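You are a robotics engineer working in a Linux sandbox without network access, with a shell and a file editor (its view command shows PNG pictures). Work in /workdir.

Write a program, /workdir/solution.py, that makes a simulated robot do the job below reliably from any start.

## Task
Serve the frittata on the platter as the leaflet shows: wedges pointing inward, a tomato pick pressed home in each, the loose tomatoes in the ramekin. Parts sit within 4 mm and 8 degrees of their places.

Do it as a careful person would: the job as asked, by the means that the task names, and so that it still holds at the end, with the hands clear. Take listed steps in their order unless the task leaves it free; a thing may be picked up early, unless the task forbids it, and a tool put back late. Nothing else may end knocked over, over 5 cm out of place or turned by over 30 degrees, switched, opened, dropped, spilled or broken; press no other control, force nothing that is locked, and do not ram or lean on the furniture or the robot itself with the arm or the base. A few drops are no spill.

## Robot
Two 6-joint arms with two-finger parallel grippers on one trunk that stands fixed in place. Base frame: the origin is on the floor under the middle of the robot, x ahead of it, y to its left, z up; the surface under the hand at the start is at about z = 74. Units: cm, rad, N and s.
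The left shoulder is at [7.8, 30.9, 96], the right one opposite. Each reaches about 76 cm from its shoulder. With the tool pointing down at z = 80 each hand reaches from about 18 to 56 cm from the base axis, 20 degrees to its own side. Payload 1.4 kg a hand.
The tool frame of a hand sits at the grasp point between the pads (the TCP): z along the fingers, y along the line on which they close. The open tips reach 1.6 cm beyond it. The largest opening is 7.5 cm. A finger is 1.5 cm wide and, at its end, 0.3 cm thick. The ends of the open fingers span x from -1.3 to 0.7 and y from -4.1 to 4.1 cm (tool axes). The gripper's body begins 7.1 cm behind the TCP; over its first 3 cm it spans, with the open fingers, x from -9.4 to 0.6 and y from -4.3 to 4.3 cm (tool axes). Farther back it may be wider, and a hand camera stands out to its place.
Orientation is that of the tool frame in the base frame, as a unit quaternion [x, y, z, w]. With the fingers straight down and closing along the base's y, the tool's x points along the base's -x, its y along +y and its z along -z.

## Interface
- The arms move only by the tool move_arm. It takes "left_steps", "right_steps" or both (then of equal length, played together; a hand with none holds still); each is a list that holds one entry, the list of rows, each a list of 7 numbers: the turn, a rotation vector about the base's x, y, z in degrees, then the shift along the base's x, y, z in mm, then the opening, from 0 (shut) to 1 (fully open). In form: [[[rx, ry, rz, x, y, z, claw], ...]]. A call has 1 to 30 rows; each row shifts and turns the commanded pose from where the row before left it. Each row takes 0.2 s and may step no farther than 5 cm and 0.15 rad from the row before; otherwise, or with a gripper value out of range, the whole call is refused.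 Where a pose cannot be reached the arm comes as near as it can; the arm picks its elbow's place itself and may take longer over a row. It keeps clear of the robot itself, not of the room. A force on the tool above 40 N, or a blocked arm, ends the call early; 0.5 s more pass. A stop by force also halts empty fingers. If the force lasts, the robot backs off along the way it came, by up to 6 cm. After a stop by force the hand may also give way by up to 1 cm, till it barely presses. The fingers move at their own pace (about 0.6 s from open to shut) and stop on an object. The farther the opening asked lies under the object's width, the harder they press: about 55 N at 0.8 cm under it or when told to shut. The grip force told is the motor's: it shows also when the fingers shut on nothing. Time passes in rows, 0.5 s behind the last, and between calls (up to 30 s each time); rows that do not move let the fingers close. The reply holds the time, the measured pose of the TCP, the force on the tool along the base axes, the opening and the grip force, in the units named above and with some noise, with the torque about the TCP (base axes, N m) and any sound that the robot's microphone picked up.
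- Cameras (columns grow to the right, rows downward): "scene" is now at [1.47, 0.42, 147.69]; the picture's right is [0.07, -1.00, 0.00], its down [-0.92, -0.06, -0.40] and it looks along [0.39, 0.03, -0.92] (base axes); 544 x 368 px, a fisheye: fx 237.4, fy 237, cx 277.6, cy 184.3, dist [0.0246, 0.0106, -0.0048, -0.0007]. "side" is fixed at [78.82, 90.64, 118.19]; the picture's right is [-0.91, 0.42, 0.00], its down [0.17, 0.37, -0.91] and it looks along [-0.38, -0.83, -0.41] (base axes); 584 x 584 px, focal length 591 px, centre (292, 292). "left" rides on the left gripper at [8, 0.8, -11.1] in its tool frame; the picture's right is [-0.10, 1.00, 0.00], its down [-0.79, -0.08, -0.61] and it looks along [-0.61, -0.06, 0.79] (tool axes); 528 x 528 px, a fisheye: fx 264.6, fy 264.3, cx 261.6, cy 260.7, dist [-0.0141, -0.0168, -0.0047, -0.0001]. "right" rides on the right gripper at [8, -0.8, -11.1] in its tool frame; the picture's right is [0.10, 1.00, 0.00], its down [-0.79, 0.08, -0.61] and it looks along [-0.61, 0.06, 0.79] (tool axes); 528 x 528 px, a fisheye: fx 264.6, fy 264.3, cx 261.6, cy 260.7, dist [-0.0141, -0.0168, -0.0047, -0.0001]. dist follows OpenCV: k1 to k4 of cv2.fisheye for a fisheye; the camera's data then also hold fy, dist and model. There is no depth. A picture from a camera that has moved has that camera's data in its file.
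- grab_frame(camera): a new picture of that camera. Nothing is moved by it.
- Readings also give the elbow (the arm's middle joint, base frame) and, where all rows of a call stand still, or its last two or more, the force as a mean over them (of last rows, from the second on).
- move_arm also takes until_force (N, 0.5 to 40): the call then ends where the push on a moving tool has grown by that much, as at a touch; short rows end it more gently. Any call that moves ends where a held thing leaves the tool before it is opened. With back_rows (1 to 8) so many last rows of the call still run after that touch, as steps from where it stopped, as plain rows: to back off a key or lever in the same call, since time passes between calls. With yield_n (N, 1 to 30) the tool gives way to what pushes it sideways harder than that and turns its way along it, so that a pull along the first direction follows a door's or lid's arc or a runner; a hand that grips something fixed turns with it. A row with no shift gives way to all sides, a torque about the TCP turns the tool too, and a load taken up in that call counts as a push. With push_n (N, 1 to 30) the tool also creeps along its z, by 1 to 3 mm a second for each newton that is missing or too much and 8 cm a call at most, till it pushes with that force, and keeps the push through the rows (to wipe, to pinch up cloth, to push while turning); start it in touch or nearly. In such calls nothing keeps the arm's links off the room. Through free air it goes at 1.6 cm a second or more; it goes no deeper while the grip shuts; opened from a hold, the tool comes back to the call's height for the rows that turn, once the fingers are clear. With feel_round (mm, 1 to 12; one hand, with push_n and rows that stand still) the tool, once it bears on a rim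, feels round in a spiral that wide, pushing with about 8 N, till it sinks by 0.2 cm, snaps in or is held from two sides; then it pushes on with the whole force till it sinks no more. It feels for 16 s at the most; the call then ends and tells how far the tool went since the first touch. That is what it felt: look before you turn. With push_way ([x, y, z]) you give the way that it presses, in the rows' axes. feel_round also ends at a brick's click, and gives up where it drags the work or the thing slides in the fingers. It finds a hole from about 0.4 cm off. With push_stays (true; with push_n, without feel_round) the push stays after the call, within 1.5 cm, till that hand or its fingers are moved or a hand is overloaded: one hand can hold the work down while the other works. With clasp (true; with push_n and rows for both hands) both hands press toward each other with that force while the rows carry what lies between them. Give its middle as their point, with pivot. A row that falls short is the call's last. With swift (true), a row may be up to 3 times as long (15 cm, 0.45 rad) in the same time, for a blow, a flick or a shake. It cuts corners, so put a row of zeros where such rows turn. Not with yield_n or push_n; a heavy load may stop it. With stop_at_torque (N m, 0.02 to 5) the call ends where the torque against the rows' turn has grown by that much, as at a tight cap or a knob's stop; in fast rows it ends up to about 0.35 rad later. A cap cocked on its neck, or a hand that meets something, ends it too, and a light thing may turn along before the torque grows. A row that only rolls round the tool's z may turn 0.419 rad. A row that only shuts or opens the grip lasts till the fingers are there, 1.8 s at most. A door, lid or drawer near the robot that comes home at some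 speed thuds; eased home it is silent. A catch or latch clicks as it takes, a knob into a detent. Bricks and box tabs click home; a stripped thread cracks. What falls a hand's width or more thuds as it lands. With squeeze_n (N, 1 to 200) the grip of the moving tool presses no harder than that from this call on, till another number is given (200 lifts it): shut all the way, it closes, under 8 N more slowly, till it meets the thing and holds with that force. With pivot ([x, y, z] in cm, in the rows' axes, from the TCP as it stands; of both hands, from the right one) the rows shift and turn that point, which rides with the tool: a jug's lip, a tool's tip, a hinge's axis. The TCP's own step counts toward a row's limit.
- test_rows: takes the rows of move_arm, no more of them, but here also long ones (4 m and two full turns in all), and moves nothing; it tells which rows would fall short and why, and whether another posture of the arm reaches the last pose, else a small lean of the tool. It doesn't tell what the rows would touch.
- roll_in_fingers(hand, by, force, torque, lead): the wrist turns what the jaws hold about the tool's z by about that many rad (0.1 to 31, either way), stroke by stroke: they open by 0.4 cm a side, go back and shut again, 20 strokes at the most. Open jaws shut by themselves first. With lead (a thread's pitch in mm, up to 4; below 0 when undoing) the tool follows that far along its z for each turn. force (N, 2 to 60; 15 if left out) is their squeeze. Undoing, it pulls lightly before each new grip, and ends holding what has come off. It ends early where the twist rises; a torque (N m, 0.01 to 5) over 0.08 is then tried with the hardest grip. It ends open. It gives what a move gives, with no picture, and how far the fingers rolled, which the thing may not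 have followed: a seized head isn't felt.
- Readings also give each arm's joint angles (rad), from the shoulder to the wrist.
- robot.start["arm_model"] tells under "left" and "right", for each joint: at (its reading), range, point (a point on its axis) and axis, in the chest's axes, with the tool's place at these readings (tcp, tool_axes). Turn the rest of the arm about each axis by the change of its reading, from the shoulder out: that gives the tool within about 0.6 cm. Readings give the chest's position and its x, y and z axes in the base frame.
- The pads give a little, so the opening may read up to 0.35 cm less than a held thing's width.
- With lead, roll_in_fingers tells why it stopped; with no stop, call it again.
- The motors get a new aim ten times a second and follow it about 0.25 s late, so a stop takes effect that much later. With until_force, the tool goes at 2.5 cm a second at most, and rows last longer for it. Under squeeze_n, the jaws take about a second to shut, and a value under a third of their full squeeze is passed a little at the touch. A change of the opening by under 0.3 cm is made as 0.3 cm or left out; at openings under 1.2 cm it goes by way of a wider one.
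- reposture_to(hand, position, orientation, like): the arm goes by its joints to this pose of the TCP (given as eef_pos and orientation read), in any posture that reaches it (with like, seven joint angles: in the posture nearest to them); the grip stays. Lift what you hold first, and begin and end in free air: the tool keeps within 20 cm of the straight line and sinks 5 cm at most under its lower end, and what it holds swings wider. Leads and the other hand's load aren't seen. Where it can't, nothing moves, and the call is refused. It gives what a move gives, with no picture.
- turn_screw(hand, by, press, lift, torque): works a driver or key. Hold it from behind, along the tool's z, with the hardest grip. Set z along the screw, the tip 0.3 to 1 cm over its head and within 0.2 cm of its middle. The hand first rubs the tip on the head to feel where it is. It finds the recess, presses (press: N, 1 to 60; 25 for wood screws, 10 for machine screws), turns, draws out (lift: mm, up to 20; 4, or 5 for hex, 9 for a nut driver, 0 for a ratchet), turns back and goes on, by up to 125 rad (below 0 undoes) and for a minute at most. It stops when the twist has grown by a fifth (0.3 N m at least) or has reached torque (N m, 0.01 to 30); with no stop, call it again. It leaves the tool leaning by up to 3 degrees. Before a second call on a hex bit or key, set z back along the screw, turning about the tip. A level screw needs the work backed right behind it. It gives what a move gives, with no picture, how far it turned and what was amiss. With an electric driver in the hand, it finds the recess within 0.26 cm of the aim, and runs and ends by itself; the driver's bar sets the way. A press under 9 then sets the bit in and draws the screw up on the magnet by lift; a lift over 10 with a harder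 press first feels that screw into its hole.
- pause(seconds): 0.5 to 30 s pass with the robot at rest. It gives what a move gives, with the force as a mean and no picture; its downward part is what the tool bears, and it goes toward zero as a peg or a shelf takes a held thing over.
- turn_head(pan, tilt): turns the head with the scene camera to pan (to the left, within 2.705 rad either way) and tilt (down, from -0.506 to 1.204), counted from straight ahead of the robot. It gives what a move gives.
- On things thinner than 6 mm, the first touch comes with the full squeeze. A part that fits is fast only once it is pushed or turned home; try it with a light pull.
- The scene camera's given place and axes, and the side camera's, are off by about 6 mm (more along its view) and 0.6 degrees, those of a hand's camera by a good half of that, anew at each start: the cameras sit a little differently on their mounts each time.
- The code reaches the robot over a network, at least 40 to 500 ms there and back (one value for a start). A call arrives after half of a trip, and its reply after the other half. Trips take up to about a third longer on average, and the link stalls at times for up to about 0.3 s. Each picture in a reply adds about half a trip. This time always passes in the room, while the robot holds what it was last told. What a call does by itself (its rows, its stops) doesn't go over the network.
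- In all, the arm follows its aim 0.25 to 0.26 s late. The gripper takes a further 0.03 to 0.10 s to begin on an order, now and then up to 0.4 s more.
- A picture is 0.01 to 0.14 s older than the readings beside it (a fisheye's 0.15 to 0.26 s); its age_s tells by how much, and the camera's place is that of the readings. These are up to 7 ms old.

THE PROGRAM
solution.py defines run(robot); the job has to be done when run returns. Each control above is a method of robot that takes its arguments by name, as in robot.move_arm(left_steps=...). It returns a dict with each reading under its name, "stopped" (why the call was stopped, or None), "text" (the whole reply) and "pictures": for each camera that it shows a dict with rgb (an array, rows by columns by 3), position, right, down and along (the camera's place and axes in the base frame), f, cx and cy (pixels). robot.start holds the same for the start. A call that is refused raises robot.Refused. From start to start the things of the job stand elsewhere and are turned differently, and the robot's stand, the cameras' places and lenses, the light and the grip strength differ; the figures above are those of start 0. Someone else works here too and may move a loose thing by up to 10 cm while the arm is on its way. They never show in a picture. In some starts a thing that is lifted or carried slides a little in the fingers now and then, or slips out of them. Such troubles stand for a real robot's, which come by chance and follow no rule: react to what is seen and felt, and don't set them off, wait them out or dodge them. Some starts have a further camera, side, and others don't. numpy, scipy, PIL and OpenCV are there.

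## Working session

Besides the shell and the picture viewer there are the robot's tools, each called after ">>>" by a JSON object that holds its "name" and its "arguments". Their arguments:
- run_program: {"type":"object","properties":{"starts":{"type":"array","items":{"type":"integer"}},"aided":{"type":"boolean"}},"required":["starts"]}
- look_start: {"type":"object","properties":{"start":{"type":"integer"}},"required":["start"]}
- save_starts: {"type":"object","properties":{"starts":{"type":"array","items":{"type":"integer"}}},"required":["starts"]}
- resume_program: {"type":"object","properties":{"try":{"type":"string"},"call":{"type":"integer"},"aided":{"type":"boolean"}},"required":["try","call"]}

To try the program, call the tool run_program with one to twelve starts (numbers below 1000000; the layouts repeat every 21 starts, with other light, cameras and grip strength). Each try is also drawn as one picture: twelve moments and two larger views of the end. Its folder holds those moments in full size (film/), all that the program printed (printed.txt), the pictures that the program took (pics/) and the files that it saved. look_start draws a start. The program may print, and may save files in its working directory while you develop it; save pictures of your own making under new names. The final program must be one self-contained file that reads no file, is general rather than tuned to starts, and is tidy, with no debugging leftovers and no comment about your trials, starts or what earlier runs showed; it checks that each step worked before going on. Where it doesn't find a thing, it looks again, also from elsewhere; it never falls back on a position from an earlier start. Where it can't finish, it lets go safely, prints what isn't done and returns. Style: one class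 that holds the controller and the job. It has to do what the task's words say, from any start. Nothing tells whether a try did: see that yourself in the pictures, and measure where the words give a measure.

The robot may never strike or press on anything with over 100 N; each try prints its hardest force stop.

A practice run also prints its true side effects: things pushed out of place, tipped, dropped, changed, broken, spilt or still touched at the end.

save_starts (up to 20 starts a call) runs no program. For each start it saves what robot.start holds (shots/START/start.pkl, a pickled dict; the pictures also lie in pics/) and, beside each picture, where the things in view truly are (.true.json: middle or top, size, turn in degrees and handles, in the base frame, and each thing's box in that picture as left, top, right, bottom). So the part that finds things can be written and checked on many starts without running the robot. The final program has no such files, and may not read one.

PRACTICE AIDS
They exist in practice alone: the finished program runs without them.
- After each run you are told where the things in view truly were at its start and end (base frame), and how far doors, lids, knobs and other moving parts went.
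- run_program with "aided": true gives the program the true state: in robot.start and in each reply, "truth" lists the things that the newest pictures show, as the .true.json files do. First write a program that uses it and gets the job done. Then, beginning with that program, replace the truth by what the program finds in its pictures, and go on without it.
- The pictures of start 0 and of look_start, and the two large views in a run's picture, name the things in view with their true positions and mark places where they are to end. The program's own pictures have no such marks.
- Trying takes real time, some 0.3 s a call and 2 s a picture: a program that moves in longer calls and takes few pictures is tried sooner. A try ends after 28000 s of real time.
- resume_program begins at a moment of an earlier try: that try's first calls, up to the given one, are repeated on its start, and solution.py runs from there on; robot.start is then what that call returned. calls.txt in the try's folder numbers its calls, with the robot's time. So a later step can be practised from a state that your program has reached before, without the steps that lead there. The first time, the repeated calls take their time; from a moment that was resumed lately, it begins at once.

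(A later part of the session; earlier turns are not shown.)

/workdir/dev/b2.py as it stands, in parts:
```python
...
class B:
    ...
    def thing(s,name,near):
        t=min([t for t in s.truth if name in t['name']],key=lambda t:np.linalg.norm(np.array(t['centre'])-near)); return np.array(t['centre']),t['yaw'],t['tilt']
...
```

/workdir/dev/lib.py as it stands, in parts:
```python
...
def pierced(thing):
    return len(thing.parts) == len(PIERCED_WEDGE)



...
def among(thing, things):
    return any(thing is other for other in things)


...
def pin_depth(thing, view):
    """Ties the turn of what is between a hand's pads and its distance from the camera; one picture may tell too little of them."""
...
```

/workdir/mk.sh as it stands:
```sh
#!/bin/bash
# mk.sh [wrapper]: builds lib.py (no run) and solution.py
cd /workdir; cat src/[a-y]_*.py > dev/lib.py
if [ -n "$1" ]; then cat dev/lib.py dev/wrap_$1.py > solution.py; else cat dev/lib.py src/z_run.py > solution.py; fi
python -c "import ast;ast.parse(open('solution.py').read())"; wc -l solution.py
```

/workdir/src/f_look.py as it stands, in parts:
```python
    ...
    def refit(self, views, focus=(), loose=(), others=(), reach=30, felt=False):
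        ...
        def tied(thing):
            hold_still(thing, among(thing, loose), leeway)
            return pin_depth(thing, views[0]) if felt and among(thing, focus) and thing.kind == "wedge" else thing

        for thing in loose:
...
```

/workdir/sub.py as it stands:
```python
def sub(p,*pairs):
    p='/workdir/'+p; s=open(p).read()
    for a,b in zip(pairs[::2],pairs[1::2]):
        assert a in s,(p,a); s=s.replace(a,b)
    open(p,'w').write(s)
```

```bash
cd /workdir; cat src/d_plan.py; cat src/z_run.py
```

```text
# ---------------------------------------------------------------- planning

HOVER = 4.5
TILTS = deg(np.r_[-45:30:7.5, 30:48:4, 49:60:2])
FLIPS = np.array([0, np.pi])
RIM_GAP = 2.0
CORNERS = 3.85


def strain(arm, q):
    """What speaks against postures for coming near a joint's stop or the end of the reach; infinite beyond it.

    A plan that is made with an empty hand keeps some room for how the grasp turns out.
    """
    room = joint_room(arm, q) + 0.05 * bool(arm.load)
    return np.where(room < 0, np.inf, 12 * np.maximum(0.25 - room, 0) ** 2 + 5 * np.maximum(0.8 - q[..., 2], 0) ** 2)


def crowding(room):
    return np.where(room < 0.05, np.inf, 6 * np.maximum(0.8 - room, 0) ** 2)


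def raised(arm, tool, height):
    """The pose from which the hand comes down to this one. A wedge comes tip first, past the ramekin's flaring rim."""
    if not arm.load:
        return backed(tool, height)
    return shifted(tool, height * (UP + 0.3 * (arm.load.kind == "wedge") * rot(tool) @ arm.held[:3, 0]))


def entry_strain(arm, tools):
    above = strain(arm, joint_angles(arm, backed(tools, HOVER)))
    return strain(arm, joint_angles(arm, tools)) + 0.3 * (np.minimum(above, 10) if arm.load else above)


def entry_room(scene, arm, tools, gaps):
    """The least room around the hand on its way down to these poses; the fingertips alone rule out most of them."""
    gaps = gaps + np.zeros(len(tools))
    room = room_around(scene, hand_points(tools, gaps, HAND[HAND[:, 2] > 0])).min(-1)
    for height in 0, 1, 2.5:
        k = room > -0.1
        room[k] = np.minimum(room[k], clearance(scene, arm, joint_angles(arm, backed(tools[k], height)), gaps[k]) + 0.15 * height)
    return room


def without(scene, *things):
    return Record(things=but(scene.things, *things), field=scene.field, lane=scene.lane)


def cheapest(costs, surcharge):
    """The index and the total of the best choice, where the surcharge is too slow to be reckoned for all."""
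    order = np.argsort(costs)[:np.isfinite(costs).sum()]
    best, least = None, np.inf
    for first in range(0, len(order), 200):
        chunk = order[first:first + 200]
        if costs[chunk[0]] >= least - 0.05:
            break
        totals = costs[chunk] + surcharge(chunk)
        if totals.min() < least:
            best, least = chunk[totals.argmin()], totals.min()
    return best, least


def on_its_side(thing):
    return thing.kind == "wedge" and abs(thing.pose[2, 2]) < 0.6


def tip_angle(held):
    """How far a held pick's tip points from the fingers' way toward the camera."""
    return np.arctan2(-held[..., 0, 2], -held[..., 2, 2])


def pinches_slice(held):
    """Whether fingers that close on a pick's tomato would meet the slice under it first."""
    x, y, z = np.moveaxis(apply(held, ring(1.33, -1.28, 24)), -1, 0)
    front, back = (np.interp(-z, -FINGER[:, 0], FINGER[:, i]) for i in (1, 2))
    return ((np.abs(y) > 1.1) & (z < 1.7) & (x < front + 0.1) & (x > back - 0.1)).any(-1)


def grasps(thing):
    """Poses of the tool that take hold of a thing, its width there, the openings to come with, and what speaks against each."""
    at, banks, shallow = pos(thing.pose), deg(np.arange(-32, 33, 8)), 0
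    if thing.kind == "ramekin":
        around, spare, flip, skew, bank, tilt = grid(deg(np.arange(0, 360, 15)), [2.2], FLIPS, deg([-30, -15, 0, 15, 30]), 2 * banks[2:-2], TILTS)
        seats = pose(about(2, around) @ about(0, deg(-15)), at + 3.8 * polar(around + np.pi / 2) + 2.2 * UP)
        widths, costs = 0.4, (skew / 0.3) ** 2 + (bank / 0.25) ** 2
    elif on_its_side(thing):
        spare, flip, skew, bank, tilt = grid([1.9], FLIPS, deg([-12, 0, 12]), banks[1:-1], TILTS)
        seats = pose(about(2, heading(thing.pose[:3, 2]) + np.pi / 2), apply(thing.pose, [2.1, 0.7 * np.sign(thing.pose[2, 1]), 0]))
        widths, costs = 2.5, (skew / 0.25) ** 2 + (bank / 0.22) ** 2
    elif thing.kind == "wedge":
        # A wedge is safest between its two corners. Its tapered sides may slide out; there the fingers bear with
        # that edge of theirs which is nearest to the wide end.
        along, rise, spare, flip, skew, bank, tilt = grid([0.6, 1.4, 2.3, CORNERS], [0, 0.4], [1.4, 2.3], FLIPS, deg([-10, 0, 10]), banks[1:-1], TILTS)
        edges = apply(placed(tool_rotation(flip, 0 * bank, tilt), PAD, (rise - 0.1)[:, None] * UP), FINGER_EDGES)
        high, low = (np.where(edges[..., 2] < level, edges[..., 0], -9).max(1) for level in (1.1, 0.1))
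        bearing = np.where(along < CORNERS, high, np.mean(edges[..., 0], 1, where=edges[..., 2] < 1.1))
        seats = thing.pose @ pose(np.eye(3), np.c_[along - bearing, 0 * along, rise - 0.1])
        widths = 2.85 + 0.56 * along
        costs = (skew / 0.2) ** 2 + (bank / 0.22) ** 2 + rise + (along < CORNERS) * (2 + (along - 1.4) ** 2 + 2 * (high - low) ** 2)
    elif thing.kind == "tomato":
        rise, shallow, spare, flip, skew, bank, tilt = grid([0, 0.2, 0.35], [0, 1], [0.8, 1.6], FLIPS, deg(np.arange(-90, 90, 10)), banks, TILTS)
        seats, widths, costs = pose(np.eye(3), at + rise[:, None] * UP), 2.3, (bank / 0.4) ** 2 + (rise / 0.25) ** 2
    else:
        # A pick is taken by its tomato or else by its slice. On the thin stick the fingers would land with their full squeeze.
        spot, rise, spare, flip, skew, bank, tilt = grid(range(4), [0, 0.25], [0.9, 1.7], FLIPS, deg(np.arange(-40, 41, 10)), banks, TILTS)
        along, shallow, widths, costs = np.array([[0, 0, 2.3, 0], [0.3, 0, 2.3, 0.3], [0.2, 1, 2.3, 4], [-0.6, 0, 2.62, 2]])[spot].T
        skew *= 1 + thing.pose[2, 2] ** 2
        seats = pose(about(2, heading(thing.pose[:3, 2])), at + np.outer(along, thing.pose[:3, 2]) + rise[:, None] * UP)
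        costs = costs + (bank / 0.4) ** 2
    tools = seats @ placed(tool_rotation(flip + skew, bank, tilt), PAD + np.outer(shallow, FINGERTIP - PAD), np.zeros(3))
    if thing.kind == "pick":
        lift = np.maximum(TABLE + 0.03 - hand_points(tools, widths + spare, HAND[HAND[:, 2] > 1.5])[..., 2].min(1), 0)
        tools, rise = shifted(tools, np.outer(lift, UP)), rise + lift
        held = inverse(tools) @ thing.pose
        costs += (held[:, 1, 2] / 0.25) ** 2 + np.where(rise < 0.55, (rise / 0.25) ** 2, np.inf) + 2 * (along >= 0) * pinches_slice(held)
    return Record(tools=tools, widths=widths + 0 * spare, gaps=widths + spare, costs=costs + 3 * shallow + 0.5 * (tilt - 0.25) ** 2)


def has_shifted(thing, before):
    """Whether a thing lies so differently that a grasp does not fit any more; a pick's lean does not matter."""
    tilt = 5 * (thing.kind != "pick")
    return norm(twist_to(before, thing.pose) * [tilt, tilt, 5, 1, 1, 1]) > 1.2


def plan_grasp(scene, arm, thing, places=None, limit=np.inf):
    """The best grasp from which the thing can go to one of the places; with none given, a pick is to be pivoted."""
    options = grasps(thing)
    costs = options.costs + entry_strain(arm, options.tools)
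    able = costs < limit
    tools, gaps, costs = options.tools[able], options.gaps[able], costs[able]
    holds, ends = inverse(thing.pose) @ tools, tools.copy()
    if places:
        onward = np.full(len(tools), np.inf)
        for frame, cost in zip(places.frames, places.costs):
            totals = cost + strain(arm, joint_angles(arm, frame @ holds))
            ends[totals < onward], onward = frame @ holds[totals < onward], np.minimum(onward, totals)
        costs = costs + onward
    elif thing.kind == "pick":
        held = inverse(holds)
        costs[(tip_angle(held) < deg(40)) | (np.abs(held[:, 1, 2]) > 0.3) | (norm(pos(held) - PAD) > 0.45)] = np.inf

    def surcharge(k):
        extra = crowding(entry_room(scene, arm, tools[k], gaps[k]))
        if places and places.firm:
            free = np.isfinite(extra)
            extra[free] += crowding(entry_room(without(scene, thing), arm, ends[k[free]], gaps[k[free]]) + 0.1)
        return extra

    best, cost = cheapest(np.where(costs < limit, costs, np.inf), surcharge)
    return None if cost >= limit else Record(arm=arm, thing=thing, tool=tools[best], gap=gaps[best], width=options.widths[able][best], cost=cost)


def choice(frames, costs=0.0, firm=True):
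    """Places to which a thing may go; if they are not firm, there are more of their kind."""
    return Record(frames=frames, costs=costs + np.zeros(len(frames)), firm=firm)


def plan_release(scene, arm, places):
    """The best of the places for what the hand holds, and how wide to open there."""
    place, spare = grid(np.arange(len(places.frames)), [1.8, 1.2, 0.7])
    tools = places.frames[place] @ inverse(arm.held)
    costs = places.costs[place] + entry_strain(arm, tools) + 0.5 * (1.8 - spare) ** 2
    costs += 0.7 * np.abs(joint_angles(arm, shifted(tools, HOVER * UP)) - arm.reading).max(1)
    best, cost = cheapest(costs, lambda k: crowding(entry_room(scene, arm, tools[k], arm.gap + spare[k]) + 0.1))
    return None if best is None else Record(frame=places.frames[place[best]], gap=arm.gap + spare[best], cost=cost)


def on_platter(platter, angle, radius, height):
    return platter.pose @ pose(about(2, angle), radius * polar(angle) + height * UP)


def slots(platter):
    return on_platter(platter, (np.arange(6) + 0.5) * SECTOR, WEDGE_PLACE, FLOOR + 1.3)


def nearest_slot(platter, wedge):
    return min(slots(platter), key=lambda slot: norm(pos(slot) - pos(wedge.pose)))


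def ramekin_places(platter):
    return choice(on_platter(platter, deg(np.arange(0.0, 360, 10)), 0, FLOOR))


def tomato_places(arm, platter, ramekin, tomatoes):
    """Places in the ramekin beside the tomatoes there: the leaflet's square, from the far side, and as low as can be."""
    angle, drop = grid(deg(np.arange(0, 360, 15)), [0.1, 0.5, 0.9, 1.3, 1.8])
    spots = pos(ramekin.pose) + 1.75 * polar(angle + heading(platter.pose[:3, 0])) + (1.58 + drop[:, None]) * UP
    costs = 0.6 * drop ** 2 + 2 * np.sin(2 * angle) ** 2 - 0.15 * (norm(spots[:, :2] - arm.base[:2]) - norm(pos(ramekin.pose)[:2] - arm.base[:2]))
    for tomato in tomatoes:
        away = spots - pos(tomato.pose)
        costs += np.where(norm(away) < 2.4, np.inf, 4 * np.maximum(2.5 - norm(away[:, :2]), 0) ** 2)
    spot, yaw, bank, tilt = grid(np.flatnonzero(np.isfinite(costs)), deg(np.arange(-60, 61, 20)), deg([-15, 0, 15]), deg(np.arange(10, 46, 7)))
    rotations = tool_rotation(heading(pos(ramekin.pose) - arm.base) + yaw, bank, tilt)
    return choice(pose(rotations @ rot(arm.held), spots[spot]), costs[spot] + bank ** 2)


def levelled(thing):
    """The rotation nearest to the thing's in which it lies at rest."""
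    axis = thing.pose[:3, 2]
    if thing.kind == "pick":
        return turn_between(axis, polar(heading(axis)) - 0.08 * UP) @ rot(thing.pose)
    if on_its_side(thing):
        faces = SHAPES["wedge"][0].planes[:, :3] @ rot(thing.pose).T
        return turn_between(faces[faces[:, 2].argmin()], -UP) @ rot(thing.pose)
    return turn_between(axis, UP * np.sign(axis[2])) @ rot(thing.pose)


def topples(thing):
    """Whether a thing that is let go in this pose falls over."""
    return thing.kind in ("wedge", "pick") and norm(twist_to(thing.pose, pose(levelled(thing), pos(thing.pose)))) > deg(16)


def ways_to_lie(thing):
    """The rotations in which a thing may be laid down, and what speaks against each.

    A wedge on its side is best leant so far that it falls flat, once the face with its hole is known.
    """
    level = levelled(thing)
    if on_its_side(thing) and thing.hole_seen:
        leant = turn(np.outer(deg([62, 54]), np.cross(level[:, 2], UP))) @ level
        return np.array([*leant, level, rot(thing.pose)]), np.array([0, 1, 8, 14])
    return np.array([level, rot(thing.pose)]), np.array([0, 8])


def spare_places(scene, arm, user, thing, count=3):
    """Free places on the table where an arm can lay a thing so that it is handy for the arm that is to use it."""
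    x, y = grid(np.arange(25, 68, 2.0), np.arange(-50, 53, 2.0))
    spots, scene, size = np.c_[x, y, TABLE + 0 * x], without(scene, thing), norm(corners(thing)).max()
    low, high = (room_around(scene, spots[:, None] + np.vstack([ring(0, z, 1), ring(size / 2, z, 8), ring(size, z, 16)])).min(1) for z in (0.6, 2.5))
    costs = np.where(low < 0.9, 400, 0.5 * (5.1 - high) ** 2) + 0.02 * norm(spots - pos(thing.pose)) + 2 * (x < 26)
    for base, weight in (arm.base, 0.3), (user.base, 1.5):
        costs += weight * (np.maximum(np.abs(norm(spots[:, :2] - base[:2]) - 38) - 4, 0) / 4) ** 2
    costs += np.interp(norm(spots[:, None] - scene.lane).min(1) - RIM - size, [1.6, 2, 3.5, 5.5], [200, 4, 1, 0])
    best = np.argsort(costs)[:min(4 * count, max((costs < 400).sum(), 1)):4]
    ways, drawbacks = ways_to_lie(thing)
    spot, yaw, way = grid(best, deg(np.arange(0, 360, 15)), range(len(ways)))
    rotations = about(2, yaw) @ ways[way]
    frames = pose(rotations, spots[spot] + (0.03 - (rotations[:, 2] @ corners(thing).T).min(1))[:, None] * UP)
    # A wedge that lies crosswise can be taken from either end; a pick is best taken from beyond its tip.
    outward = heading(spots[spot] - user.base)
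    off = {"wedge": wrap(heading(rotations[:, :, 0]) + np.pi / 2 - outward, np.pi),
           "pick": wrap(heading(rotations[:, :, 2]) - outward)}.get(thing.kind, 0)
    return choice(frames, costs[spot] - costs[best[0]] + 2 * off ** 2 + drawbacks[way], firm=False)


# How a long thing is swung: its long axis, the spot on it that is pushed, the point that it swings about,
# how far beside the spot the fingertips come down, and at which heights from it.
SHOVES = {"wedge": (0, -2.6, 2.7, 2.6, (0, 0.6)), "pick": (2, -3.1, 5.6, 0.85, (-0.4,))}


def plan_shove(scene, arm, thing):
    """A push with the shut fingertips that swings the tip of a wedge or a pick round to where it can be taken."""
    axis, spot, hinge, beside, rises = SHOVES[thing.kind]
    level = placed(about(2, heading(thing.pose[:3, axis])), [spot, 0, 0], pos(thing.pose) + spot * thing.pose[:3, axis])
    yaw, bank, tilt = grid(heading(pos(thing.pose) - arm.base) + deg(np.arange(-90, 91, 15)), deg([-30, -15, 0, 15, 30]), TILTS)
    plans = []
    for side, sweep, rise in itertools.product((1, -1), (1.5, 3), rises):
        start, end = apply(level, [[spot, beside * side, rise], [spot, -sweep * side, rise]])
        swing = placed(about(2, side * np.arctan((sweep + 1) / (hinge - spot))), [hinge, 0, 0], [hinge, 0, 0])
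        after = level @ swing @ inverse(level) @ thing.pose
        starts, ends = (placed(tool_rotation(yaw, bank, tilt), FINGERTIP, point) for point in (start, end))
        off = wrap(heading(after[:3, axis]) - heading(pos(after) - arm.base), np.pi)
        costs = entry_strain(arm, starts) + entry_strain(arm, ends) + bank ** 2 + 0.5 * tilt ** 2 + 2 * off ** 2
        costs += 0.3 * (norm(pos(after) - arm.base) - norm(pos(thing.pose) - arm.base))
        costs += 3 * max(1.5 - room_around(without(scene, thing), apply(after, corners(thing)).clip([0, -99, TABLE + 2])).min(), 0)
        best, cost = cheapest(costs, lambda k: crowding(entry_room(scene, arm, starts[k], 0.0))
                              + crowding(entry_room(without(scene, thing), arm, ends[k], 0.0)))
        if best is not None:
            plans.append(Record(thing=thing, start=starts[best], end=ends[best], after=after, cost=cost))
    return min(plans, key=lambda plan: plan.cost, default=None)


def workplace(scene, arms, platter):
    """A place for the platter at which both arms reach all over it."""
    spots = np.stack(grid(np.arange(41.5, 50, 0.5), platter.pose[1, 3] + np.arange(-3, 3.1, 0.5), [TABLE]), -1)
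    fixed = without(scene, platter, *(thing for thing in scene.things if thing.kind not in FIXTURES))
    room = room_around(fixed, spots[:, None] + ring(RIM, 1, 48)).min(1)
    costs = 8 * np.maximum(2 - room, 0) ** 2 + 0.02 * sum(norm(spots - arm.base) ** 2 for arm in arms)
    return spots[costs.argmin()]


def plan_slide(scene, arm, platter, way):
    """The best pinch on the rim with which a hand can draw the platter along a way, or else push it."""
    behind, off, flip, lean, tilt = grid(FLIPS, deg(np.arange(-12, 13, 3)), FLIPS, deg([0, 10, 20, 30]), deg(np.arange(-40, 41, 10)))
    around = heading(way) + behind + off
    seats = pose(about(2, around - np.pi / 2) @ about(0, -lean), pos(platter.pose) + 14.12 * polar(around) + 1.03 * UP)
    tools = seats @ placed(tool_rotation(flip, 0 * flip, tilt), FINGERTIP, np.zeros(3))
    costs = entry_strain(arm, tools) + entry_strain(arm, shifted(tools, way)) + 3 * (lean - 0.45) ** 2 + tilt ** 2 + 20 * off ** 2 + behind
    around_it = without(scene, platter, *(thing for thing in scene.things if rides(platter, thing)))
    best, cost = cheapest(costs, lambda k: crowding(0.15 + np.minimum(entry_room(scene, arm, tools[k], RIM_GAP),
                                                                      entry_room(around_it, arm, shifted(tools[k], way), RIM_GAP))))
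    return None if best is None else Record(arm=arm, tool=tools[best], cost=cost)


PEG = np.array([0.1, 0.0, 0.7])
PEG_RADIUS = 3.1
# A pick is turned in the fingers until its tip leans by this much from their way.
TIP_ANGLE = deg(41)


def peg_poses(tool, held, rotation, angles, backs=0.0):
    """Poses of the helping hand whose shut fingertips lie across the stick of a held pick at these angles, or so far short of it."""
    angles, backs = np.broadcast_arrays(np.atleast_1d(angles), backs)
    offsets = PEG_RADIUS * np.stack([np.sin(angles), np.full(len(angles), -held[1, 2]), np.cos(angles)], -1)
    return placed(rotation, PEG + np.outer(backs, UP), apply(tool, pos(held) + offsets))


def plan_pivot(scene, arm, helper):
    """Where the two hands meet to turn a pick: the holding hand's pose and the helping hand's rotation."""
    spots = np.stack(grid(np.arange(34, 45, 2), np.arange(-16, 1, 2), TABLE + np.arange(10, 20)), -1)
    yaw = heading(spots - helper.base)
    tools = placed(tool_rotation(yaw + np.pi / 2, 0 * yaw, deg(10) + 0 * yaw), PAD, spots)
    rotations = about(2, yaw) @ about(1, deg(-65)) @ about(2, -np.pi / 2) @ DOWNWARD
    pegs = joint_angles(helper, np.array([peg_poses(tool, arm.held, rotation, deg([150, 90, 30])) for tool, rotation in zip(tools, rotations)]))
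    q = joint_angles(arm, tools)
    costs = strain(arm, q) + strain(helper, pegs).max(1) + 0.15 * spots[:, 2] + 0.004 * norm(spots[:, :2] - [41, -6]) ** 2
    swept = PAD + np.vstack([ring(4, 0, 12)[:, [0, 2, 1]]])
    best, _ = cheapest(costs, lambda k: crowding(np.minimum(clearance(scene, arm, q[k], arm.gap, swept),
                                                            clearance(scene, helper, pegs[k], 0.0).min(1)) - 1.5))
    if best is None:
        raise RuntimeError("no room to turn the pick")
    return tools[best], rotations[best]


def pick_places(wedge, held):
    """Poses of a held pick that stands pressed home in a wedge."""
    upright = turn_between(held[:3, 2], UP) @ rot(held)
    return choice(pose(about(2, deg(np.arange(0, 360, 6))) @ upright, apply(wedge.pose, PICK_SEAT)))


def off_midline(thing, held):
    """How far the middle of a held thing, where the pads touch it, lies to one side of the tool's axis."""
    axis = {"wedge": held[:3, 0], "pick": held[:3, 2]}.get(thing.kind, np.zeros(3))
    return held[1, 3] + axis[1] * (axis @ (PAD - pos(held)))


def centred(arm, thing, held):
    """The pose of a thing in the hand, kept near the middle between the fingers, where good pictures have shown that to be."""
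    aside = off_midline(thing, held) - np.median(arm.midlines)
    return held if thing.kind == "ramekin" else shifted(held, [0, np.clip(aside, -0.08, 0.08) - aside, 0])


def load_points(arm):
    """The corners of what the hand holds, in the tool's frame."""
    if arm.load:
        return apply(arm.held, np.vstack([part.points[::1 + len(part.points) // 20] for part in arm.load.parts]))
    return None


def detours(arm, start, goal):
    """Lists of postures that end at the goal: the direct way first, then higher ones and ones nearer to the robot."""
    def lifted(q, up, back):
        return joint_angles(arm, shifted(tool_pose(arm, q), up * UP - back * polar(q[0])))

    yield [goal]
    for up, back in ((3, 0), (6, 0), (6, 6), (12, 4), (16, 14)):
        yield [lifted((start + goal) / 2, up, back), goal]
        yield [lifted(start, up, back), lifted(goal, up, back), goal]
        yield [lifted(start, up, back), lifted((start + goal) / 2, up + 3, back + 8), lifted(goal, up, back), goal]


def postures(start, stations):
    return np.vstack([np.linspace(a, b, int(3 + np.abs(b - a).max() / 0.03)) for a, b in zip([start, *stations], stations)])


def plan_way(scene, arm, start, goal, gap):
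    """Postures that lead to the goal clear of everything: the first of the usual ways that does, or the best one bent at random."""
    load, random = load_points(arm), np.random.default_rng()
    needed = min(1.5, clearance(scene, arm, np.array([start, goal]), gap, load).min() - 0.15)
    room = min(-0.15, joint_room(arm, np.array([start, goal])).min() - 0.02)

    def lack(stations):
        path = postures(start, stations)
        return np.maximum(needed - clearance(scene, arm, path, gap, load), 0) + 10 * np.maximum(room - joint_room(arm, path), 0)

    ways = []
    for stations in detours(arm, start, goal):
        ways.append((lack(stations).sum(), stations))
        if ways[-1][0] == 0:
            return stations
    least, best = min((way for way in ways if len(way[1]) == 4), key=lambda way: way[0])
    for _ in range(400):
        bend = random.normal(0, random.choice([0.05, 0.15]), (4, 6)) * random.integers(0, 2, (4, 1)) * [[1], [1], [1], [0]]
        least, best = min((least, best), (lack(best + bend).sum(), best + bend), key=lambda way: way[0])
        if least == 0:
            break
    if lack(best).max() > max(needed - 0.7, 0.1):
        raise RuntimeError("no free way for the %s arm" % arm.name)
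    return best


def viewpoint(scene, arm, point, earlier=(), wanted=UP, distances=(6, 10)):
    """A posture from which the hand's camera looks at a point, from another side than the earlier views did."""
    yaw, bank, tilt, aside, ahead = grid(heading(point - arm.base) + deg(np.arange(-100, 101, 20)), deg([-30, -15, 0, 15, 30]),
                                         deg(np.arange(-30, 46, 15)), [2.5, 7], distances)
    tools = placed(tool_rotation(yaw, bank, tilt), np.c_[aside, 0 * aside, ahead], point)
    q, sights = joint_angles(arm, tools), unit(pos(tools @ arm.seat) - point)
    costs = 4 * (1 - sights @ wanted) + 0.3 * np.abs(q - arm.reading).max(1) + 0.05 * ahead + strain(arm, q)
    costs[pos(tools)[:, 2] - point[2] < 0.6 * distances[0]] = np.inf
    for view in earlier:
        costs += 3 * np.exp(-(norm(sights - unit(pos(view.eye) - point)) / 0.45) ** 2)
    best, _ = cheapest(costs, lambda k: crowding(clearance(scene, arm, q[k], FULL_GAP, load_points(arm)) - 1.2))
    if best is None:
        raise RuntimeError("no place to look from")
    return q[best]


def in_place(things, platter, thing, tolerance):
    """Whether a thing is where the leaflet shows it."""
    served = [other for other in things if other.home]
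    if thing.kind == "tomato":
        spots = [apply(inverse(other.pose), pos(thing.pose)) for other in served if other.kind == "ramekin"]
        return any(norm(spot[:2]) < 2.8 and spot[2] < 2.6 for spot in spots)
    if thing.kind == "pick":
        return False
    # The ramekin is centred by its ring as soon as it stands on the floor.
    places, tolerance = (slots(platter), tolerance) if thing.kind == "wedge" else (ramekin_places(platter).frames, 0.45)
    errors = np.array([twist_to(place, thing.pose) for place in places])
    return bool(((norm(errors[:, 3:5]) < tolerance) & (np.abs(errors[:, 5]) < 0.4) & (norm(errors[:, :3]) < deg(6))).any())


def rides(platter, thing):
    return thing is not platter and norm(apply(inverse(platter.pose) @ thing.pose, corners(thing))[:, :2]).max() < RIM


def rim_gap(thing, places):
    """How near the platter's rim comes to a thing if the platter is at these places."""
    return norm((apply(thing.pose, corners(thing))[:, None] - places)[..., :2]).min() - RIM


def in_the_way(thing, lane):
    return rim_gap(thing, lane[-1]) < 1.2 or rim_gap(thing, lane) < min(rim_gap(thing, lane[0]) - 1, 0.5)


def run(robot):
    FrittataServer(robot).do_job()
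```

```bash
cd /workdir; python - <<'E'
from sub import sub
sub('src/f_look.py', '''            return pin_depth(thing, views[0]) if felt and among(thing, focus) and thing.kind == "wedge" else thing
''', '''            pinned = felt and among(thing, focus) and thing.kind == "wedge" and not pierced(thing)
            return pin_depth(thing, views[0]) if pinned else thing
''')
E
./mk.sh dev; cat dev/cfg.json; cd dev; time timeout 500 python sym.py 3 2>&1 | tail -15
```

```text
2453 solution.py
{"steps":70,"fails":10}
3 steps 28 asides 5 rows 4463 43s {'LIMIT left -0.23 travel': 1, 'LIMIT left -0.16 set_down': 1, 'SEEK wedge [31. 52. 76.]': 1, 'PRINT the frittata is served': 1}
real	0m43.945s
user	1m5.016s
sys	0m0.654s
```

>>> {"name": "run_program", "arguments": {"starts": [3,4,5,6,7,11,12,14,19], "aided": true}}

```text
start 3: the program ran to its end; ended at 2259 s after 923 calls; force stops 0; side effects: none; picture: runs/050_start3/film.png
truly, at the start (base frame, cm): serving platter middle [56.5, -9.0, 74.8], turned -90.0 degrees; salad ramekin middle [66.8, -31.3, 75.7], turned 22.0 degrees; salad tomato middle [35.2, -18.5, 75.2], turned -147.0 degrees; salad tomato middle [65.6, -40.6, 75.2], turned 116.0 degrees; salad tomato middle [57.0, -49.5, 75.2], turned -106.0 degrees; salad tomato middle [33.7, -29.5, 75.2], turned -131.0 degrees; frittata wedge middle [61.3, 35.7, 75.3], turned -2.0 degrees; frittata wedge middle [49.3, 14.6, 76.5], turned 86.0 degrees; frittata wedge middle [35.6, 0.4, 75.3], turned 44.0 degrees; frittata wedge middle [64.6, 26.6, 76.4], turned 8.0 degrees; frittata wedge middle [58.4, 18.7, 76.5], turned 177.0 degrees; frittata wedge middle [59.7, 10.2, 76.5], turned 1.0 degrees; tomato pick middle [26.4, -23.6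, 75.2], turned -107.0 degrees; tomato pick middle [47.7, -27.2, 75.5], turned 17.0 degrees; tomato pick middle [47.7, -49.7, 75.2], turned 148.0 degrees; tomato pick middle [38.9, -12.7, 75.5], turned -174.0 degrees
truly, at the end (base frame, cm): serving platter middle [42.8, -8.7, 74.8], turned -89.0 degrees; salad ramekin middle [42.8, -8.6, 76.5], turned 12.0 degrees; salad tomato middle [41.2, -8.6, 76.4], turned -177.0 degrees; salad tomato middle [44.9, -8.5, 76.4], turned 136.0 degrees; salad tomato middle [43.0, -10.6, 76.4], turned 16.0 degrees; salad tomato middle [42.8, -6.7, 76.4], turned -159.0 degrees; frittata wedge middle [42.8, -17.4, 76.1], turned -92.0 degrees; frittata wedge middle [50.6, -3.9, 76.1], turned 30.0 degrees; frittata wedge middle [42.7, 0.5, 76.1], turned 91.0 degrees; frittata wedge middle [34.9, -4.3, 76.1], turned 151.0 degrees; frittata wedge middle [34.9, -13.1, 76.1], turned -150.0 degrees; frittata wedge middle [50.7, -13.1, 76.1], turned -29.0 degrees; tomato pick middle [51.8, -3.2, 79.1], turned -169.0 degrees; tomato pick middle [42.8, -18.8, 79.1], turned -101.0 degrees; tomato pick middle [33.7, -13.8, 79.1], turned -85.0 degrees; tomato pick middle [33.7, -3.6, 79.1], turned -78.0 degrees
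trying again: the ramekin is not where it was
trying again: the ramekin is not where it was
the frittata is served
calls 923 [1, 4, 6] 6 real 2197

start 4: the program ran to its end; ended at 3288 s after 1395 calls; force stops 0; side effects: none; picture: runs/050_start4/film.png
truly, at the start (base frame, cm): serving platter middle [56.5, -9.0, 74.8], turned -90.0 degrees; salad ramekin middle [71.7, -39.6, 75.7], turned -31.0 degrees; salad tomato middle [29.1, -45.5, 75.2], turned -138.0 degrees; salad tomato middle [31.2, -36.1, 75.2], turned 56.0 degrees; salad tomato middle [43.0, -54.4, 75.2], turned -12.0 degrees; salad tomato middle [37.2, -30.3, 75.2], turned -44.0 degrees; frittata wedge middle [37.0, 13.1, 75.3], turned 121.0 degrees; frittata wedge middle [57.5, 31.0, 76.5], turned -98.0 degrees; frittata wedge middle [47.2, 12.0, 76.5], turned 0.0 degrees; frittata wedge middle [39.2, 29.2, 76.1], turned 4.0 degrees; frittata wedge middle [60.4, 20.0, 76.5], turned 180.0 degrees; frittata wedge middle [70.3, 25.9, 75.3], turned -112.0 degrees; tomato pick middle [61.1, -50.6, 75.2], turned -87.0 degrees; tomato pick middle [39.5, -40.2, 75.2], turned -140.0 degrees; tomato pick middle [52.6, -46.0, 75.2], turned -8.0 degrees; tomato pick middle [33.4, -9.2, 75.2], turned -34.0 degrees
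truly, at the end (base frame, cm): serving platter middle [42.5, -7.7, 74.8], turned -90.0 degrees; salad ramekin middle [42.6, -7.6, 76.5], turned 69.0 degrees; salad tomato middle [40.9, -7.6, 76.4], turned -64.0 degrees; salad tomato middle [42.7, -5.6, 76.4], turned 74.0 degrees; salad tomato middle [42.8, -9.3, 76.4], turned 173.0 degrees; salad tomato middle [44.5, -7.4, 76.4], turned -21.0 degrees; frittata wedge middle [50.2, -2.4, 76.1], turned 33.0 degrees; frittata wedge middle [34.9, -12.1, 76.1], turned -148.0 degrees; frittata wedge middle [42.6, -16.2, 76.1], turned -85.0 degrees; frittata wedge middle [50.5, -11.5, 76.1], turned -27.0 degrees; frittata wedge middle [42.5, 1.7, 76.1], turned 89.0 degrees; frittata wedge middle [34.4, -3.1, 76.1], turned 150.0 degrees; tomato pick middle [33.2, -2.4, 79.1], turned -108.0 degrees; tomato pick middle [51.4, -1.7, 79.1], turned 37.0 degrees; tomato pick middle [42.5, 3.1, 79.1], turned -87.0 degrees; tomato pick middle [51.8, -12.1, 79.1], turned -104.0 degrees
trying again: the ramekin is not where it was
trying again: the wedge is not where it was
trying again: the platter is not where it was
trying again: stopped in row 18 (right hand): the arm was blocked; the commanded pose is now the measured one
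trying again: stopped in row 24 (right hand): the arm was blocked; the commanded pose is now the measured one
the frittata is served
calls 1395 [1, 4, 6] 6 real 3077

start 5: the program ran to its end; ended at 3323 s after 1267 calls; force stops 1, the hardest at 40 N; side effects: fp pick5 broken; picture: runs/050_start5/film.png
truly, at the start (base frame, cm): serving platter middle [56.5, 1.0, 74.8], turned -90.0 degrees; salad ramekin middle [77.3, -28.3, 75.7], turned -153.0 degrees; salad tomato middle [38.4, -24.9, 75.2], turned -147.0 degrees; salad tomato middle [56.9, -44.7, 75.2], turned 55.0 degrees; salad tomato middle [51.2, -44.2, 75.2], turned 123.0 degrees; salad tomato middle [58.3, -35.8, 75.2], turned -34.0 degrees; frittata wedge middle [47.2, 38.0, 76.5], turned 0.0 degrees; frittata wedge middle [36.1, 23.5, 75.3], turned 51.0 degrees; frittata wedge middle [47.2, 22.0, 76.5], turned 0.0 degrees; frittata wedge middle [60.4, 38.0, 76.5], turned 180.0 degrees; frittata wedge middle [64.0, 27.4, 76.5], turned -51.0 degrees; frittata wedge middle [61.8, 45.2, 75.3], turned -179.0 degrees; tomato pick middle [34.9, -16.7, 75.2], turned -117.0 degrees; tomato pick middle [27.6, -28.5, 75.2], turned 80.0 degrees; tomato pick middle [53.0, -14.1, 76.5], turned -85.0 degrees; tomato pick middle [35.7, 2.0, 75.2], turned 141.0 degrees
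truly, at the end (base frame, cm): serving platter middle [42.5, 1.1, 74.8], turned -89.0 degrees; salad ramekin middle [42.5, 1.1, 76.5], turned -116.0 degrees; salad tomato middle [41.1, 2.7, 76.4], turned -89.0 degrees; salad tomato middle [43.5, 3.1, 76.4], turned 171.0 degrees; salad tomato middle [40.7, 0.3, 76.4], turned -128.0 degrees; salad tomato middle [43.2, 0.7, 76.4], turned 66.0 degrees; frittata wedge middle [42.5, -7.8, 76.1], turned -89.0 degrees; frittata wedge middle [50.3, 5.8, 76.1], turned 31.0 degrees; frittata wedge middle [50.5, -3.2, 76.1], turned -30.0 degrees; frittata wedge middle [42.3, 10.0, 76.1], turned 91.0 degrees; frittata wedge middle [34.7, -3.4, 76.1], turned -150.0 degrees; frittata wedge middle [34.7, 5.6, 76.1], turned 151.0 degrees; tomato pick middle [51.7, -3.9, 79.1], turned -101.0 degrees; tomato pick middle [51.5, 6.5, 79.1], turned -97.0 degrees; tomato pick middle [33.4, -4.1, 79.1], turned -18.0 degrees; tomato pick middle [33.4, 6.3, 79.1], turned -77.0 degrees
trying again: the hand is not on the rim
trying again: stopped in row 13 (left hand): the held thing left the tool; the commanded pose is now the measured one
trying again: the wedge is not seen clearly
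trying again: stopped in row 3 (left hand): the force on the tool passed its limit at 40 N (the readings are from after the stop) (hand on the other arm); the commanded pose is now the measured one
trying again: stopped in row 7 (left hand): the held thing left the tool; the commanded pose is now the measured one
trying again: the wedge is not where it was
not in place: tomato (4 of 4)
calls 1267 [1, 0, 6] 6 real 3513

start 6: the program ran to its end; ended at 2229 s after 925 calls; force stops 0; side effects: none; picture: runs/050_start6/film.png
truly, at the start (base frame, cm): serving platter middle [56.5, -4.0, 74.8], turned -90.0 degrees; salad ramekin middle [66.6, -25.5, 75.7], turned -89.0 degrees; salad tomato middle [46.1, -49.6, 75.2], turned 153.0 degrees; salad tomato middle [44.8, -37.2, 75.8], turned -167.0 degrees; salad tomato middle [38.4, -11.1, 75.2], turned 162.0 degrees; salad tomato middle [37.4, -15.9, 75.2], turned -18.0 degrees; frittata wedge middle [45.0, 35.8, 76.5], turned 23.0 degrees; frittata wedge middle [68.3, 35.8, 76.0], turned -150.0 degrees; frittata wedge middle [47.2, 17.0, 76.5], turned 0.0 degrees; frittata wedge middle [36.0, 10.8, 75.3], turned 57.0 degrees; frittata wedge middle [58.7, 22.3, 76.5], turned -42.0 degrees; frittata wedge middle [55.1, 43.6, 75.3], turned -84.0 degrees; tomato pick middle [45.7, -31.4, 75.8], turned -65.0 degrees; tomato pick middle [29.7, -23.6, 75.2], turned 108.0 degrees; tomato pick middle [67.3, -36.3, 75.2], turned 94.0 degrees; tomato pick middle [34.2, -30.3, 75.2], turned 156.0 degrees
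truly, at the end (base frame, cm): serving platter middle [43.2, -2.9, 74.8], turned -89.0 degrees; salad ramekin middle [43.2, -2.8, 76.5], turned -20.0 degrees; salad tomato middle [43.4, -0.8, 76.4], turned -14.0 degrees; salad tomato middle [45.3, -2.7, 76.4], turned -137.0 degrees; salad tomato middle [43.4, -4.6, 76.4], turned 137.0 degrees; salad tomato middle [41.3, -2.9, 76.4], turned -107.0 degrees; frittata wedge middle [51.1, 1.6, 76.1], turned 29.0 degrees; frittata wedge middle [43.0, 6.1, 76.1], turned 91.0 degrees; frittata wedge middle [51.0, -7.4, 76.1], turned -29.0 degrees; frittata wedge middle [35.3, 1.4, 76.1], turned 152.0 degrees; frittata wedge middle [43.2, -12.1, 76.1], turned -89.0 degrees; frittata wedge middle [35.4, -7.5, 76.1], turned -147.0 degrees; tomato pick middle [43.2, -13.5, 79.1], turned -135.0 degrees; tomato pick middle [52.4, 2.3, 79.1], turned -102.0 degrees; tomato pick middle [52.3, -8.1, 79.1], turned -165.0 degrees; tomato pick middle [34.0, 2.0, 79.1], turned -116.0 degrees
the frittata is served
calls 925 [1, 4, 6] 6 real 2241

start 7: the program ran to its end; ended at 3347 s after 1433 calls; force stops 0; side effects: none; picture: runs/050_start7/film.png
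truly, at the start (base frame, cm): serving platter middle [56.7, 2.2, 74.8], turned -89.0 degrees; salad ramekin middle [73.6, -24.0, 75.7], turned -45.0 degrees; salad tomato middle [26.1, -14.7, 75.2], turned 135.0 degrees; salad tomato middle [61.1, -40.3, 75.2], turned -101.0 degrees; salad tomato middle [56.3, -38.2, 75.2], turned 57.0 degrees; salad tomato middle [27.7, -22.7, 75.2], turned -67.0 degrees; frittata wedge middle [44.4, 24.1, 76.5], turned 12.0 degrees; frittata wedge middle [47.9, 31.6, 76.5], turned 1.0 degrees; frittata wedge middle [35.2, 8.6, 75.3], turned 97.0 degrees; frittata wedge middle [60.4, 45.3, 76.1], turned 95.0 degrees; frittata wedge middle [68.9, 34.7, 75.7], turned 103.0 degrees; frittata wedge middle [57.7, 31.5, 76.5], turned 98.0 degrees; tomato pick middle [35.8, -40.6, 75.2], turned 123.0 degrees; tomato pick middle [29.7, -33.1, 75.2], turned -115.0 degrees; tomato pick middle [36.7, -7.1, 75.2], turned -49.0 degrees; tomato pick middle [47.7, -27.5, 75.2], turned -30.0 degrees
truly, at the end (base frame, cm): serving platter middle [43.2, 0.6, 74.8], turned -93.0 degrees; salad ramekin middle [43.2, 0.7, 76.5], turned -83.0 degrees; salad tomato middle [43.5, 2.3, 76.4], turned -173.0 degrees; salad tomato middle [43.3, -1.2, 76.4], turned -17.0 degrees; salad tomato middle [41.3, 0.8, 76.4], turned 65.0 degrees; salad tomato middle [45.1, 0.5, 76.4], turned -163.0 degrees; frittata wedge middle [42.5, -8.1, 76.1], turned -95.0 degrees; frittata wedge middle [50.7, -4.4, 76.1], turned -33.0 degrees; frittata wedge middle [51.3, 4.8, 76.1], turned 27.0 degrees; frittata wedge middle [43.6, 9.6, 76.1], turned 87.0 degrees; frittata wedge middle [35.5, 5.7, 76.1], turned 145.0 degrees; frittata wedge middle [34.8, -3.6, 76.1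], turned -152.0 degrees; tomato pick middle [34.4, 6.5, 79.1], turned -93.0 degrees; tomato pick middle [52.6, 5.4, 79.1], turned -101.0 degrees; tomato pick middle [51.9, -5.1, 79.1], turned -107.0 degrees; tomato pick middle [33.6, -4.3, 79.1], turned -101.0 degrees
trying again: the hand is not on the rim
trying again: the hand is not on the rim
trying again: the ramekin is not where it was
trying again: the ramekin is not where it was
trying again: the wedge is not where it was
the frittata is served
calls 1433 [1, 4, 6] 6 real 3261

start 11: the program ran to its end; ended at 2044 s after 826 calls; force stops 0; side effects: none; picture: runs/050_start11/film.png
truly, at the start (base frame, cm): serving platter middle [56.5, 6.0, 74.8], turned -90.0 degrees; salad ramekin middle [66.8, -22.4, 75.7], turned 82.0 degrees; salad tomato middle [67.4, -12.9, 75.2], turned 47.0 degrees; salad tomato middle [24.9, -5.7, 75.2], turned -22.0 degrees; salad tomato middle [38.7, -14.8, 75.2], turned -151.0 degrees; salad tomato middle [35.5, -23.4, 75.2], turned -96.0 degrees; frittata wedge middle [51.1, 49.6, 76.5], turned -94.0 degrees; frittata wedge middle [46.9, 34.3, 76.5], turned 0.0 degrees; frittata wedge middle [36.5, 8.5, 75.3], turned 105.0 degrees; frittata wedge middle [60.4, 38.9, 76.5], turned -115.0 degrees; frittata wedge middle [69.2, 45.0, 75.3], turned -91.0 degrees; frittata wedge middle [34.5, 21.7, 75.3], turned -40.0 degrees; tomato pick middle [43.6, -36.0, 75.2], turned -66.0 degrees; tomato pick middle [48.6, -18.9, 75.2], turned -9.0 degrees; tomato pick middle [65.5, -33.4, 75.2], turned -37.0 degrees; tomato pick middle [55.4, -30.2, 75.2], turned 176.0 degrees
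truly, at the end (base frame, cm): serving platter middle [42.5, 6.0, 74.8], turned -88.0 degrees; salad ramekin middle [42.5, 6.1, 76.5], turned 142.0 degrees; salad tomato middle [42.7, 4.1, 76.4], turned 114.0 degrees; salad tomato middle [44.4, 6.1, 76.4], turned -130.0 degrees; salad tomato middle [42.8, 8.2, 76.4], turned -109.0 degrees; salad tomato middle [40.7, 5.8, 76.4], turned -120.0 degrees; frittata wedge middle [50.1, 11.0, 76.1], turned 32.0 degrees; frittata wedge middle [50.4, 1.8, 76.1], turned -28.0 degrees; frittata wedge middle [42.7, -3.0, 76.1], turned -90.0 degrees; frittata wedge middle [34.8, 1.2, 76.1], turned -148.0 degrees; frittata wedge middle [34.5, 10.4, 76.1], turned 152.0 degrees; frittata wedge middle [42.1, 15.2, 76.1], turned 93.0 degrees; tomato pick middle [51.3, 11.7, 79.1], turned -128.0 degrees; tomato pick middle [33.7, 0.5, 79.1], turned -78.0 degrees; tomato pick middle [42.0, 16.6, 79.1], turned -92.0 degrees; tomato pick middle [42.7, -4.4, 79.1], turned -86.0 degrees
trying again: the hand is not on the rim
trying again: the hand is not on the rim
trying again: the pick is not seen in the hand
the frittata is served
calls 826 [1, 4, 6] 6 real 2044

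start 12: the program ran to its end; ended at 2469 s after 922 calls; force stops 1, the hardest at 40 N; side effects: none; picture: runs/050_start12/film.png
truly, at the start (base frame, cm): serving platter middle [56.5, -4.0, 74.8], turned -90.0 degrees; salad ramekin middle [70.9, -38.5, 75.7], turned -26.0 degrees; salad tomato middle [55.5, -49.1, 75.2], turned 81.0 degrees; salad tomato middle [48.6, -24.4, 75.2], turned 100.0 degrees; salad tomato middle [38.0, -23.0, 75.2], turned -82.0 degrees; salad tomato middle [30.3, -25.1, 75.2], turned -41.0 degrees; frittata wedge middle [51.9, 35.5, 76.5], turned -9.0 degrees; frittata wedge middle [72.8, 27.1, 75.7], turned -132.0 degrees; frittata wedge middle [34.5, 2.0, 75.3], turned -77.0 degrees; frittata wedge middle [41.4, 32.0, 75.3], turned 58.0 degrees; frittata wedge middle [63.9, 38.7, 76.1], turned -131.0 degrees; frittata wedge middle [67.5, 18.4, 76.7], turned -1.0 degrees; tomato pick middle [46.2, -40.6, 75.8], turned 38.0 degrees; tomato pick middle [47.4, -29.4, 75.2], turned -113.0 degrees; tomato pick middle [33.4, -8.6, 75.2], turned -147.0 degrees; tomato pick middle [31.5, -16.9, 75.2], turned 49.0 degrees
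truly, at the end (base frame, cm): serving platter middle [42.7, -2.1, 74.8], turned -92.0 degrees; salad ramekin middle [42.6, -2.1, 76.5], turned -16.0 degrees; salad tomato middle [40.6, -2.5, 76.4], turned 175.0 degrees; salad tomato middle [43.3, -4.3, 76.4], turned -156.0 degrees; salad tomato middle [44.5, -2.2, 76.4], turned -113.0 degrees; salad tomato middle [42.4, -0.3, 76.4], turned -29.0 degrees; frittata wedge middle [50.4, -7.0, 76.1], turned -32.0 degrees; frittata wedge middle [35.1, 2.8, 76.1], turned 147.0 degrees; frittata wedge middle [50.7, 2.3, 76.1], turned 27.0 degrees; frittata wedge middle [42.0, -11.2, 76.1], turned -88.0 degrees; frittata wedge middle [34.6, -6.2, 76.1], turned -152.0 degrees; frittata wedge middle [42.9, 7.0, 76.1], turned 88.0 degrees; tomato pick middle [51.9, 2.9, 79.1], turned -107.0 degrees; tomato pick middle [33.9, 3.6, 79.1], turned -84.0 degrees; tomato pick middle [51.6, -7.7, 79.1], turned -102.0 degrees; tomato pick middle [42.9, 8.4, 79.1], turned -84.0 degrees
trying again: stopped in row 8 (right hand): the force on the tool passed its limit at 40 N (the readings are from after the stop); the commanded pose is now the measured one
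the frittata is served
calls 922 [1, 4, 6] 6 real 2347

start 14: the program ran to its end; ended at 2287 s after 843 calls; force stops 0; side effects: none; picture: runs/050_start14/film.png
truly, at the start (base frame, cm): serving platter middle [56.5, -4.0, 74.8], turned -90.0 degrees; salad ramekin middle [65.9, -27.2, 75.7], turned -92.0 degrees; salad tomato middle [58.6, -40.3, 75.2], turned 179.0 degrees; salad tomato middle [25.7, -38.7, 75.2], turned 178.0 degrees; salad tomato middle [27.9, -25.3, 75.2], turned -99.0 degrees; salad tomato middle [36.7, -18.5, 75.2], turned 8.0 degrees; frittata wedge middle [38.8, 37.8, 75.4], turned 21.0 degrees; frittata wedge middle [50.4, 37.0, 76.5], turned 105.0 degrees; frittata wedge middle [39.4, 19.0, 75.7], turned -73.0 degrees; frittata wedge middle [61.0, 43.3, 75.3], turned -97.0 degrees; frittata wedge middle [52.6, 26.0, 76.5], turned 27.0 degrees; frittata wedge middle [68.5, 14.2, 75.7], turned -149.0 degrees; tomato pick middle [43.6, -29.5, 75.8], turned 71.0 degrees; tomato pick middle [56.0, -46.6, 75.2], turned -156.0 degrees; tomato pick middle [40.0, -41.9, 75.2], turned -81.0 degrees; tomato pick middle [63.7, -36.4, 75.2], turned -172.0 degrees
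truly, at the end (base frame, cm): serving platter middle [42.5, -3.2, 74.8], turned -90.0 degrees; salad ramekin middle [42.5, -3.1, 76.5], turned -95.0 degrees; salad tomato middle [18.1, -19.6, 75.2], turned -46.0 degrees; salad tomato middle [41.2, -3.5, 76.4], turned 178.0 degrees; salad tomato middle [42.6, -1.4, 76.4], turned 112.0 degrees; salad tomato middle [19.6, -22.1, 75.2], turned -47.0 degrees; frittata wedge middle [29.1, 49.1, 75.3], turned 85.0 degrees; frittata wedge middle [50.2, 1.6, 76.1], turned 31.0 degrees; frittata wedge middle [50.4, -7.6, 76.1], turned -31.0 degrees; frittata wedge middle [34.9, 40.0, 75.3], turned -67.0 degrees; frittata wedge middle [43.7, -18.4, 76.8], turned -116.0 degrees; frittata wedge middle [68.5, 14.2, 75.7], turned -149.0 degrees; tomato pick middle [43.6, -29.5, 75.8], turned 71.0 degrees; tomato pick middle [56.0, -46.6, 75.2], turned -156.0 degrees; tomato pick middle [40.0, -41.9, 75.2], turned -81.0 degrees; tomato pick middle [63.7, -36.4, 75.2], turned -172.0 degrees
trying again: the grip on the wedge failed
trying again: a pose was out of reach
trying again: the wedge is not where it was
trying again: the wedge is not where it was
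trying again: stopped in row 6 (right hand): the held thing left the tool; the commanded pose is now the measured one
trying again: stopped in row 8 (left hand): the held thing left the tool; the commanded pose is now the measured one
trying again: no tomato can be reached
trying again: no tomato can be reached
trying again: no tomato can be reached
trying again: no tomato can be reached
trying again: no tomato can be reached
not in place: tomato (2 of 4), wedge (4 of 6), pick (6 of 6)
calls 843 [1, 2, 2] 0 real 2371

start 19: the program ran to its end; ended at 2848 s after 1001 calls; force stops 0; side effects: none; picture: runs/050_start19/film.png
truly, at the start (base frame, cm): serving platter middle [56.5, 6.0, 74.8], turned -90.0 degrees; salad ramekin middle [78.4, -20.6, 75.7], turned 88.0 degrees; salad tomato middle [63.3, -33.9, 75.2], turned 96.0 degrees; salad tomato middle [36.3, -26.4, 75.2], turned -129.0 degrees; salad tomato middle [37.0, -14.5, 75.2], turned 33.0 degrees; salad tomato middle [57.4, -33.6, 75.2], turned 88.0 degrees; frittata wedge middle [54.9, 53.0, 75.6], turned -150.0 degrees; frittata wedge middle [36.9, 41.6, 75.3], turned -71.0 degrees; frittata wedge middle [36.1, 10.9, 75.3], turned 90.0 degrees; frittata wedge middle [45.8, 27.6, 76.5], turned 114.0 degrees; frittata wedge middle [34.5, 26.7, 75.3], turned -43.0 degrees; frittata wedge middle [64.6, 28.2, 76.5], turned 169.0 degrees; tomato pick middle [65.9, -13.5, 75.2], turned 153.0 degrees; tomato pick middle [30.8, -36.1, 75.2], turned -11.0 degrees; tomato pick middle [36.1, 2.1, 75.2], turned 167.0 degrees; tomato pick middle [24.5, -13.2, 75.2], turned -67.0 degrees
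truly, at the end (base frame, cm): serving platter middle [43.8, 6.6, 74.8], turned -86.0 degrees; salad ramekin middle [43.9, 6.7, 76.5], turned 68.0 degrees; salad tomato middle [44.0, 4.6, 76.4], turned -141.0 degrees; salad tomato middle [45.6, 6.7, 76.4], turned -57.0 degrees; salad tomato middle [43.9, 9.0, 76.4], turned 17.0 degrees; salad tomato middle [42.1, 6.4, 76.4], turned 90.0 degrees; frittata wedge middle [43.0, 15.6, 76.1], turned 94.0 degrees; frittata wedge middle [44.5, -2.3, 76.1], turned -85.0 degrees; frittata wedge middle [35.6, 10.6, 76.1], turned 154.0 degrees; frittata wedge middle [51.2, 11.9, 76.1], turned 34.0 degrees; frittata wedge middle [52.1, 2.9, 76.1], turned -25.0 degrees; frittata wedge middle [36.4, 1.5, 76.1], turned -144.0 degrees; tomato pick middle [35.3, 0.7, 79.1], turned -66.0 degrees; tomato pick middle [42.9, 17.0, 79.1], turned -93.0 degrees; tomato pick middle [34.4, 11.2, 79.1], turned -75.0 degrees; tomato pick middle [52.3, 12.6, 79.1], turned -98.0 degrees
trying again: stopped in row 10 (left hand): the held thing left the tool; the commanded pose is now the measured one
trying again: the hand is not on the rim
trying again: the hand is not on the rim
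trying again: stopped in row 9 (left hand): the held thing left the tool; the commanded pose is now the measured one
not in place: tomato (2 of 4)
calls 1001 [1, 2, 6] 6 real 2758
```

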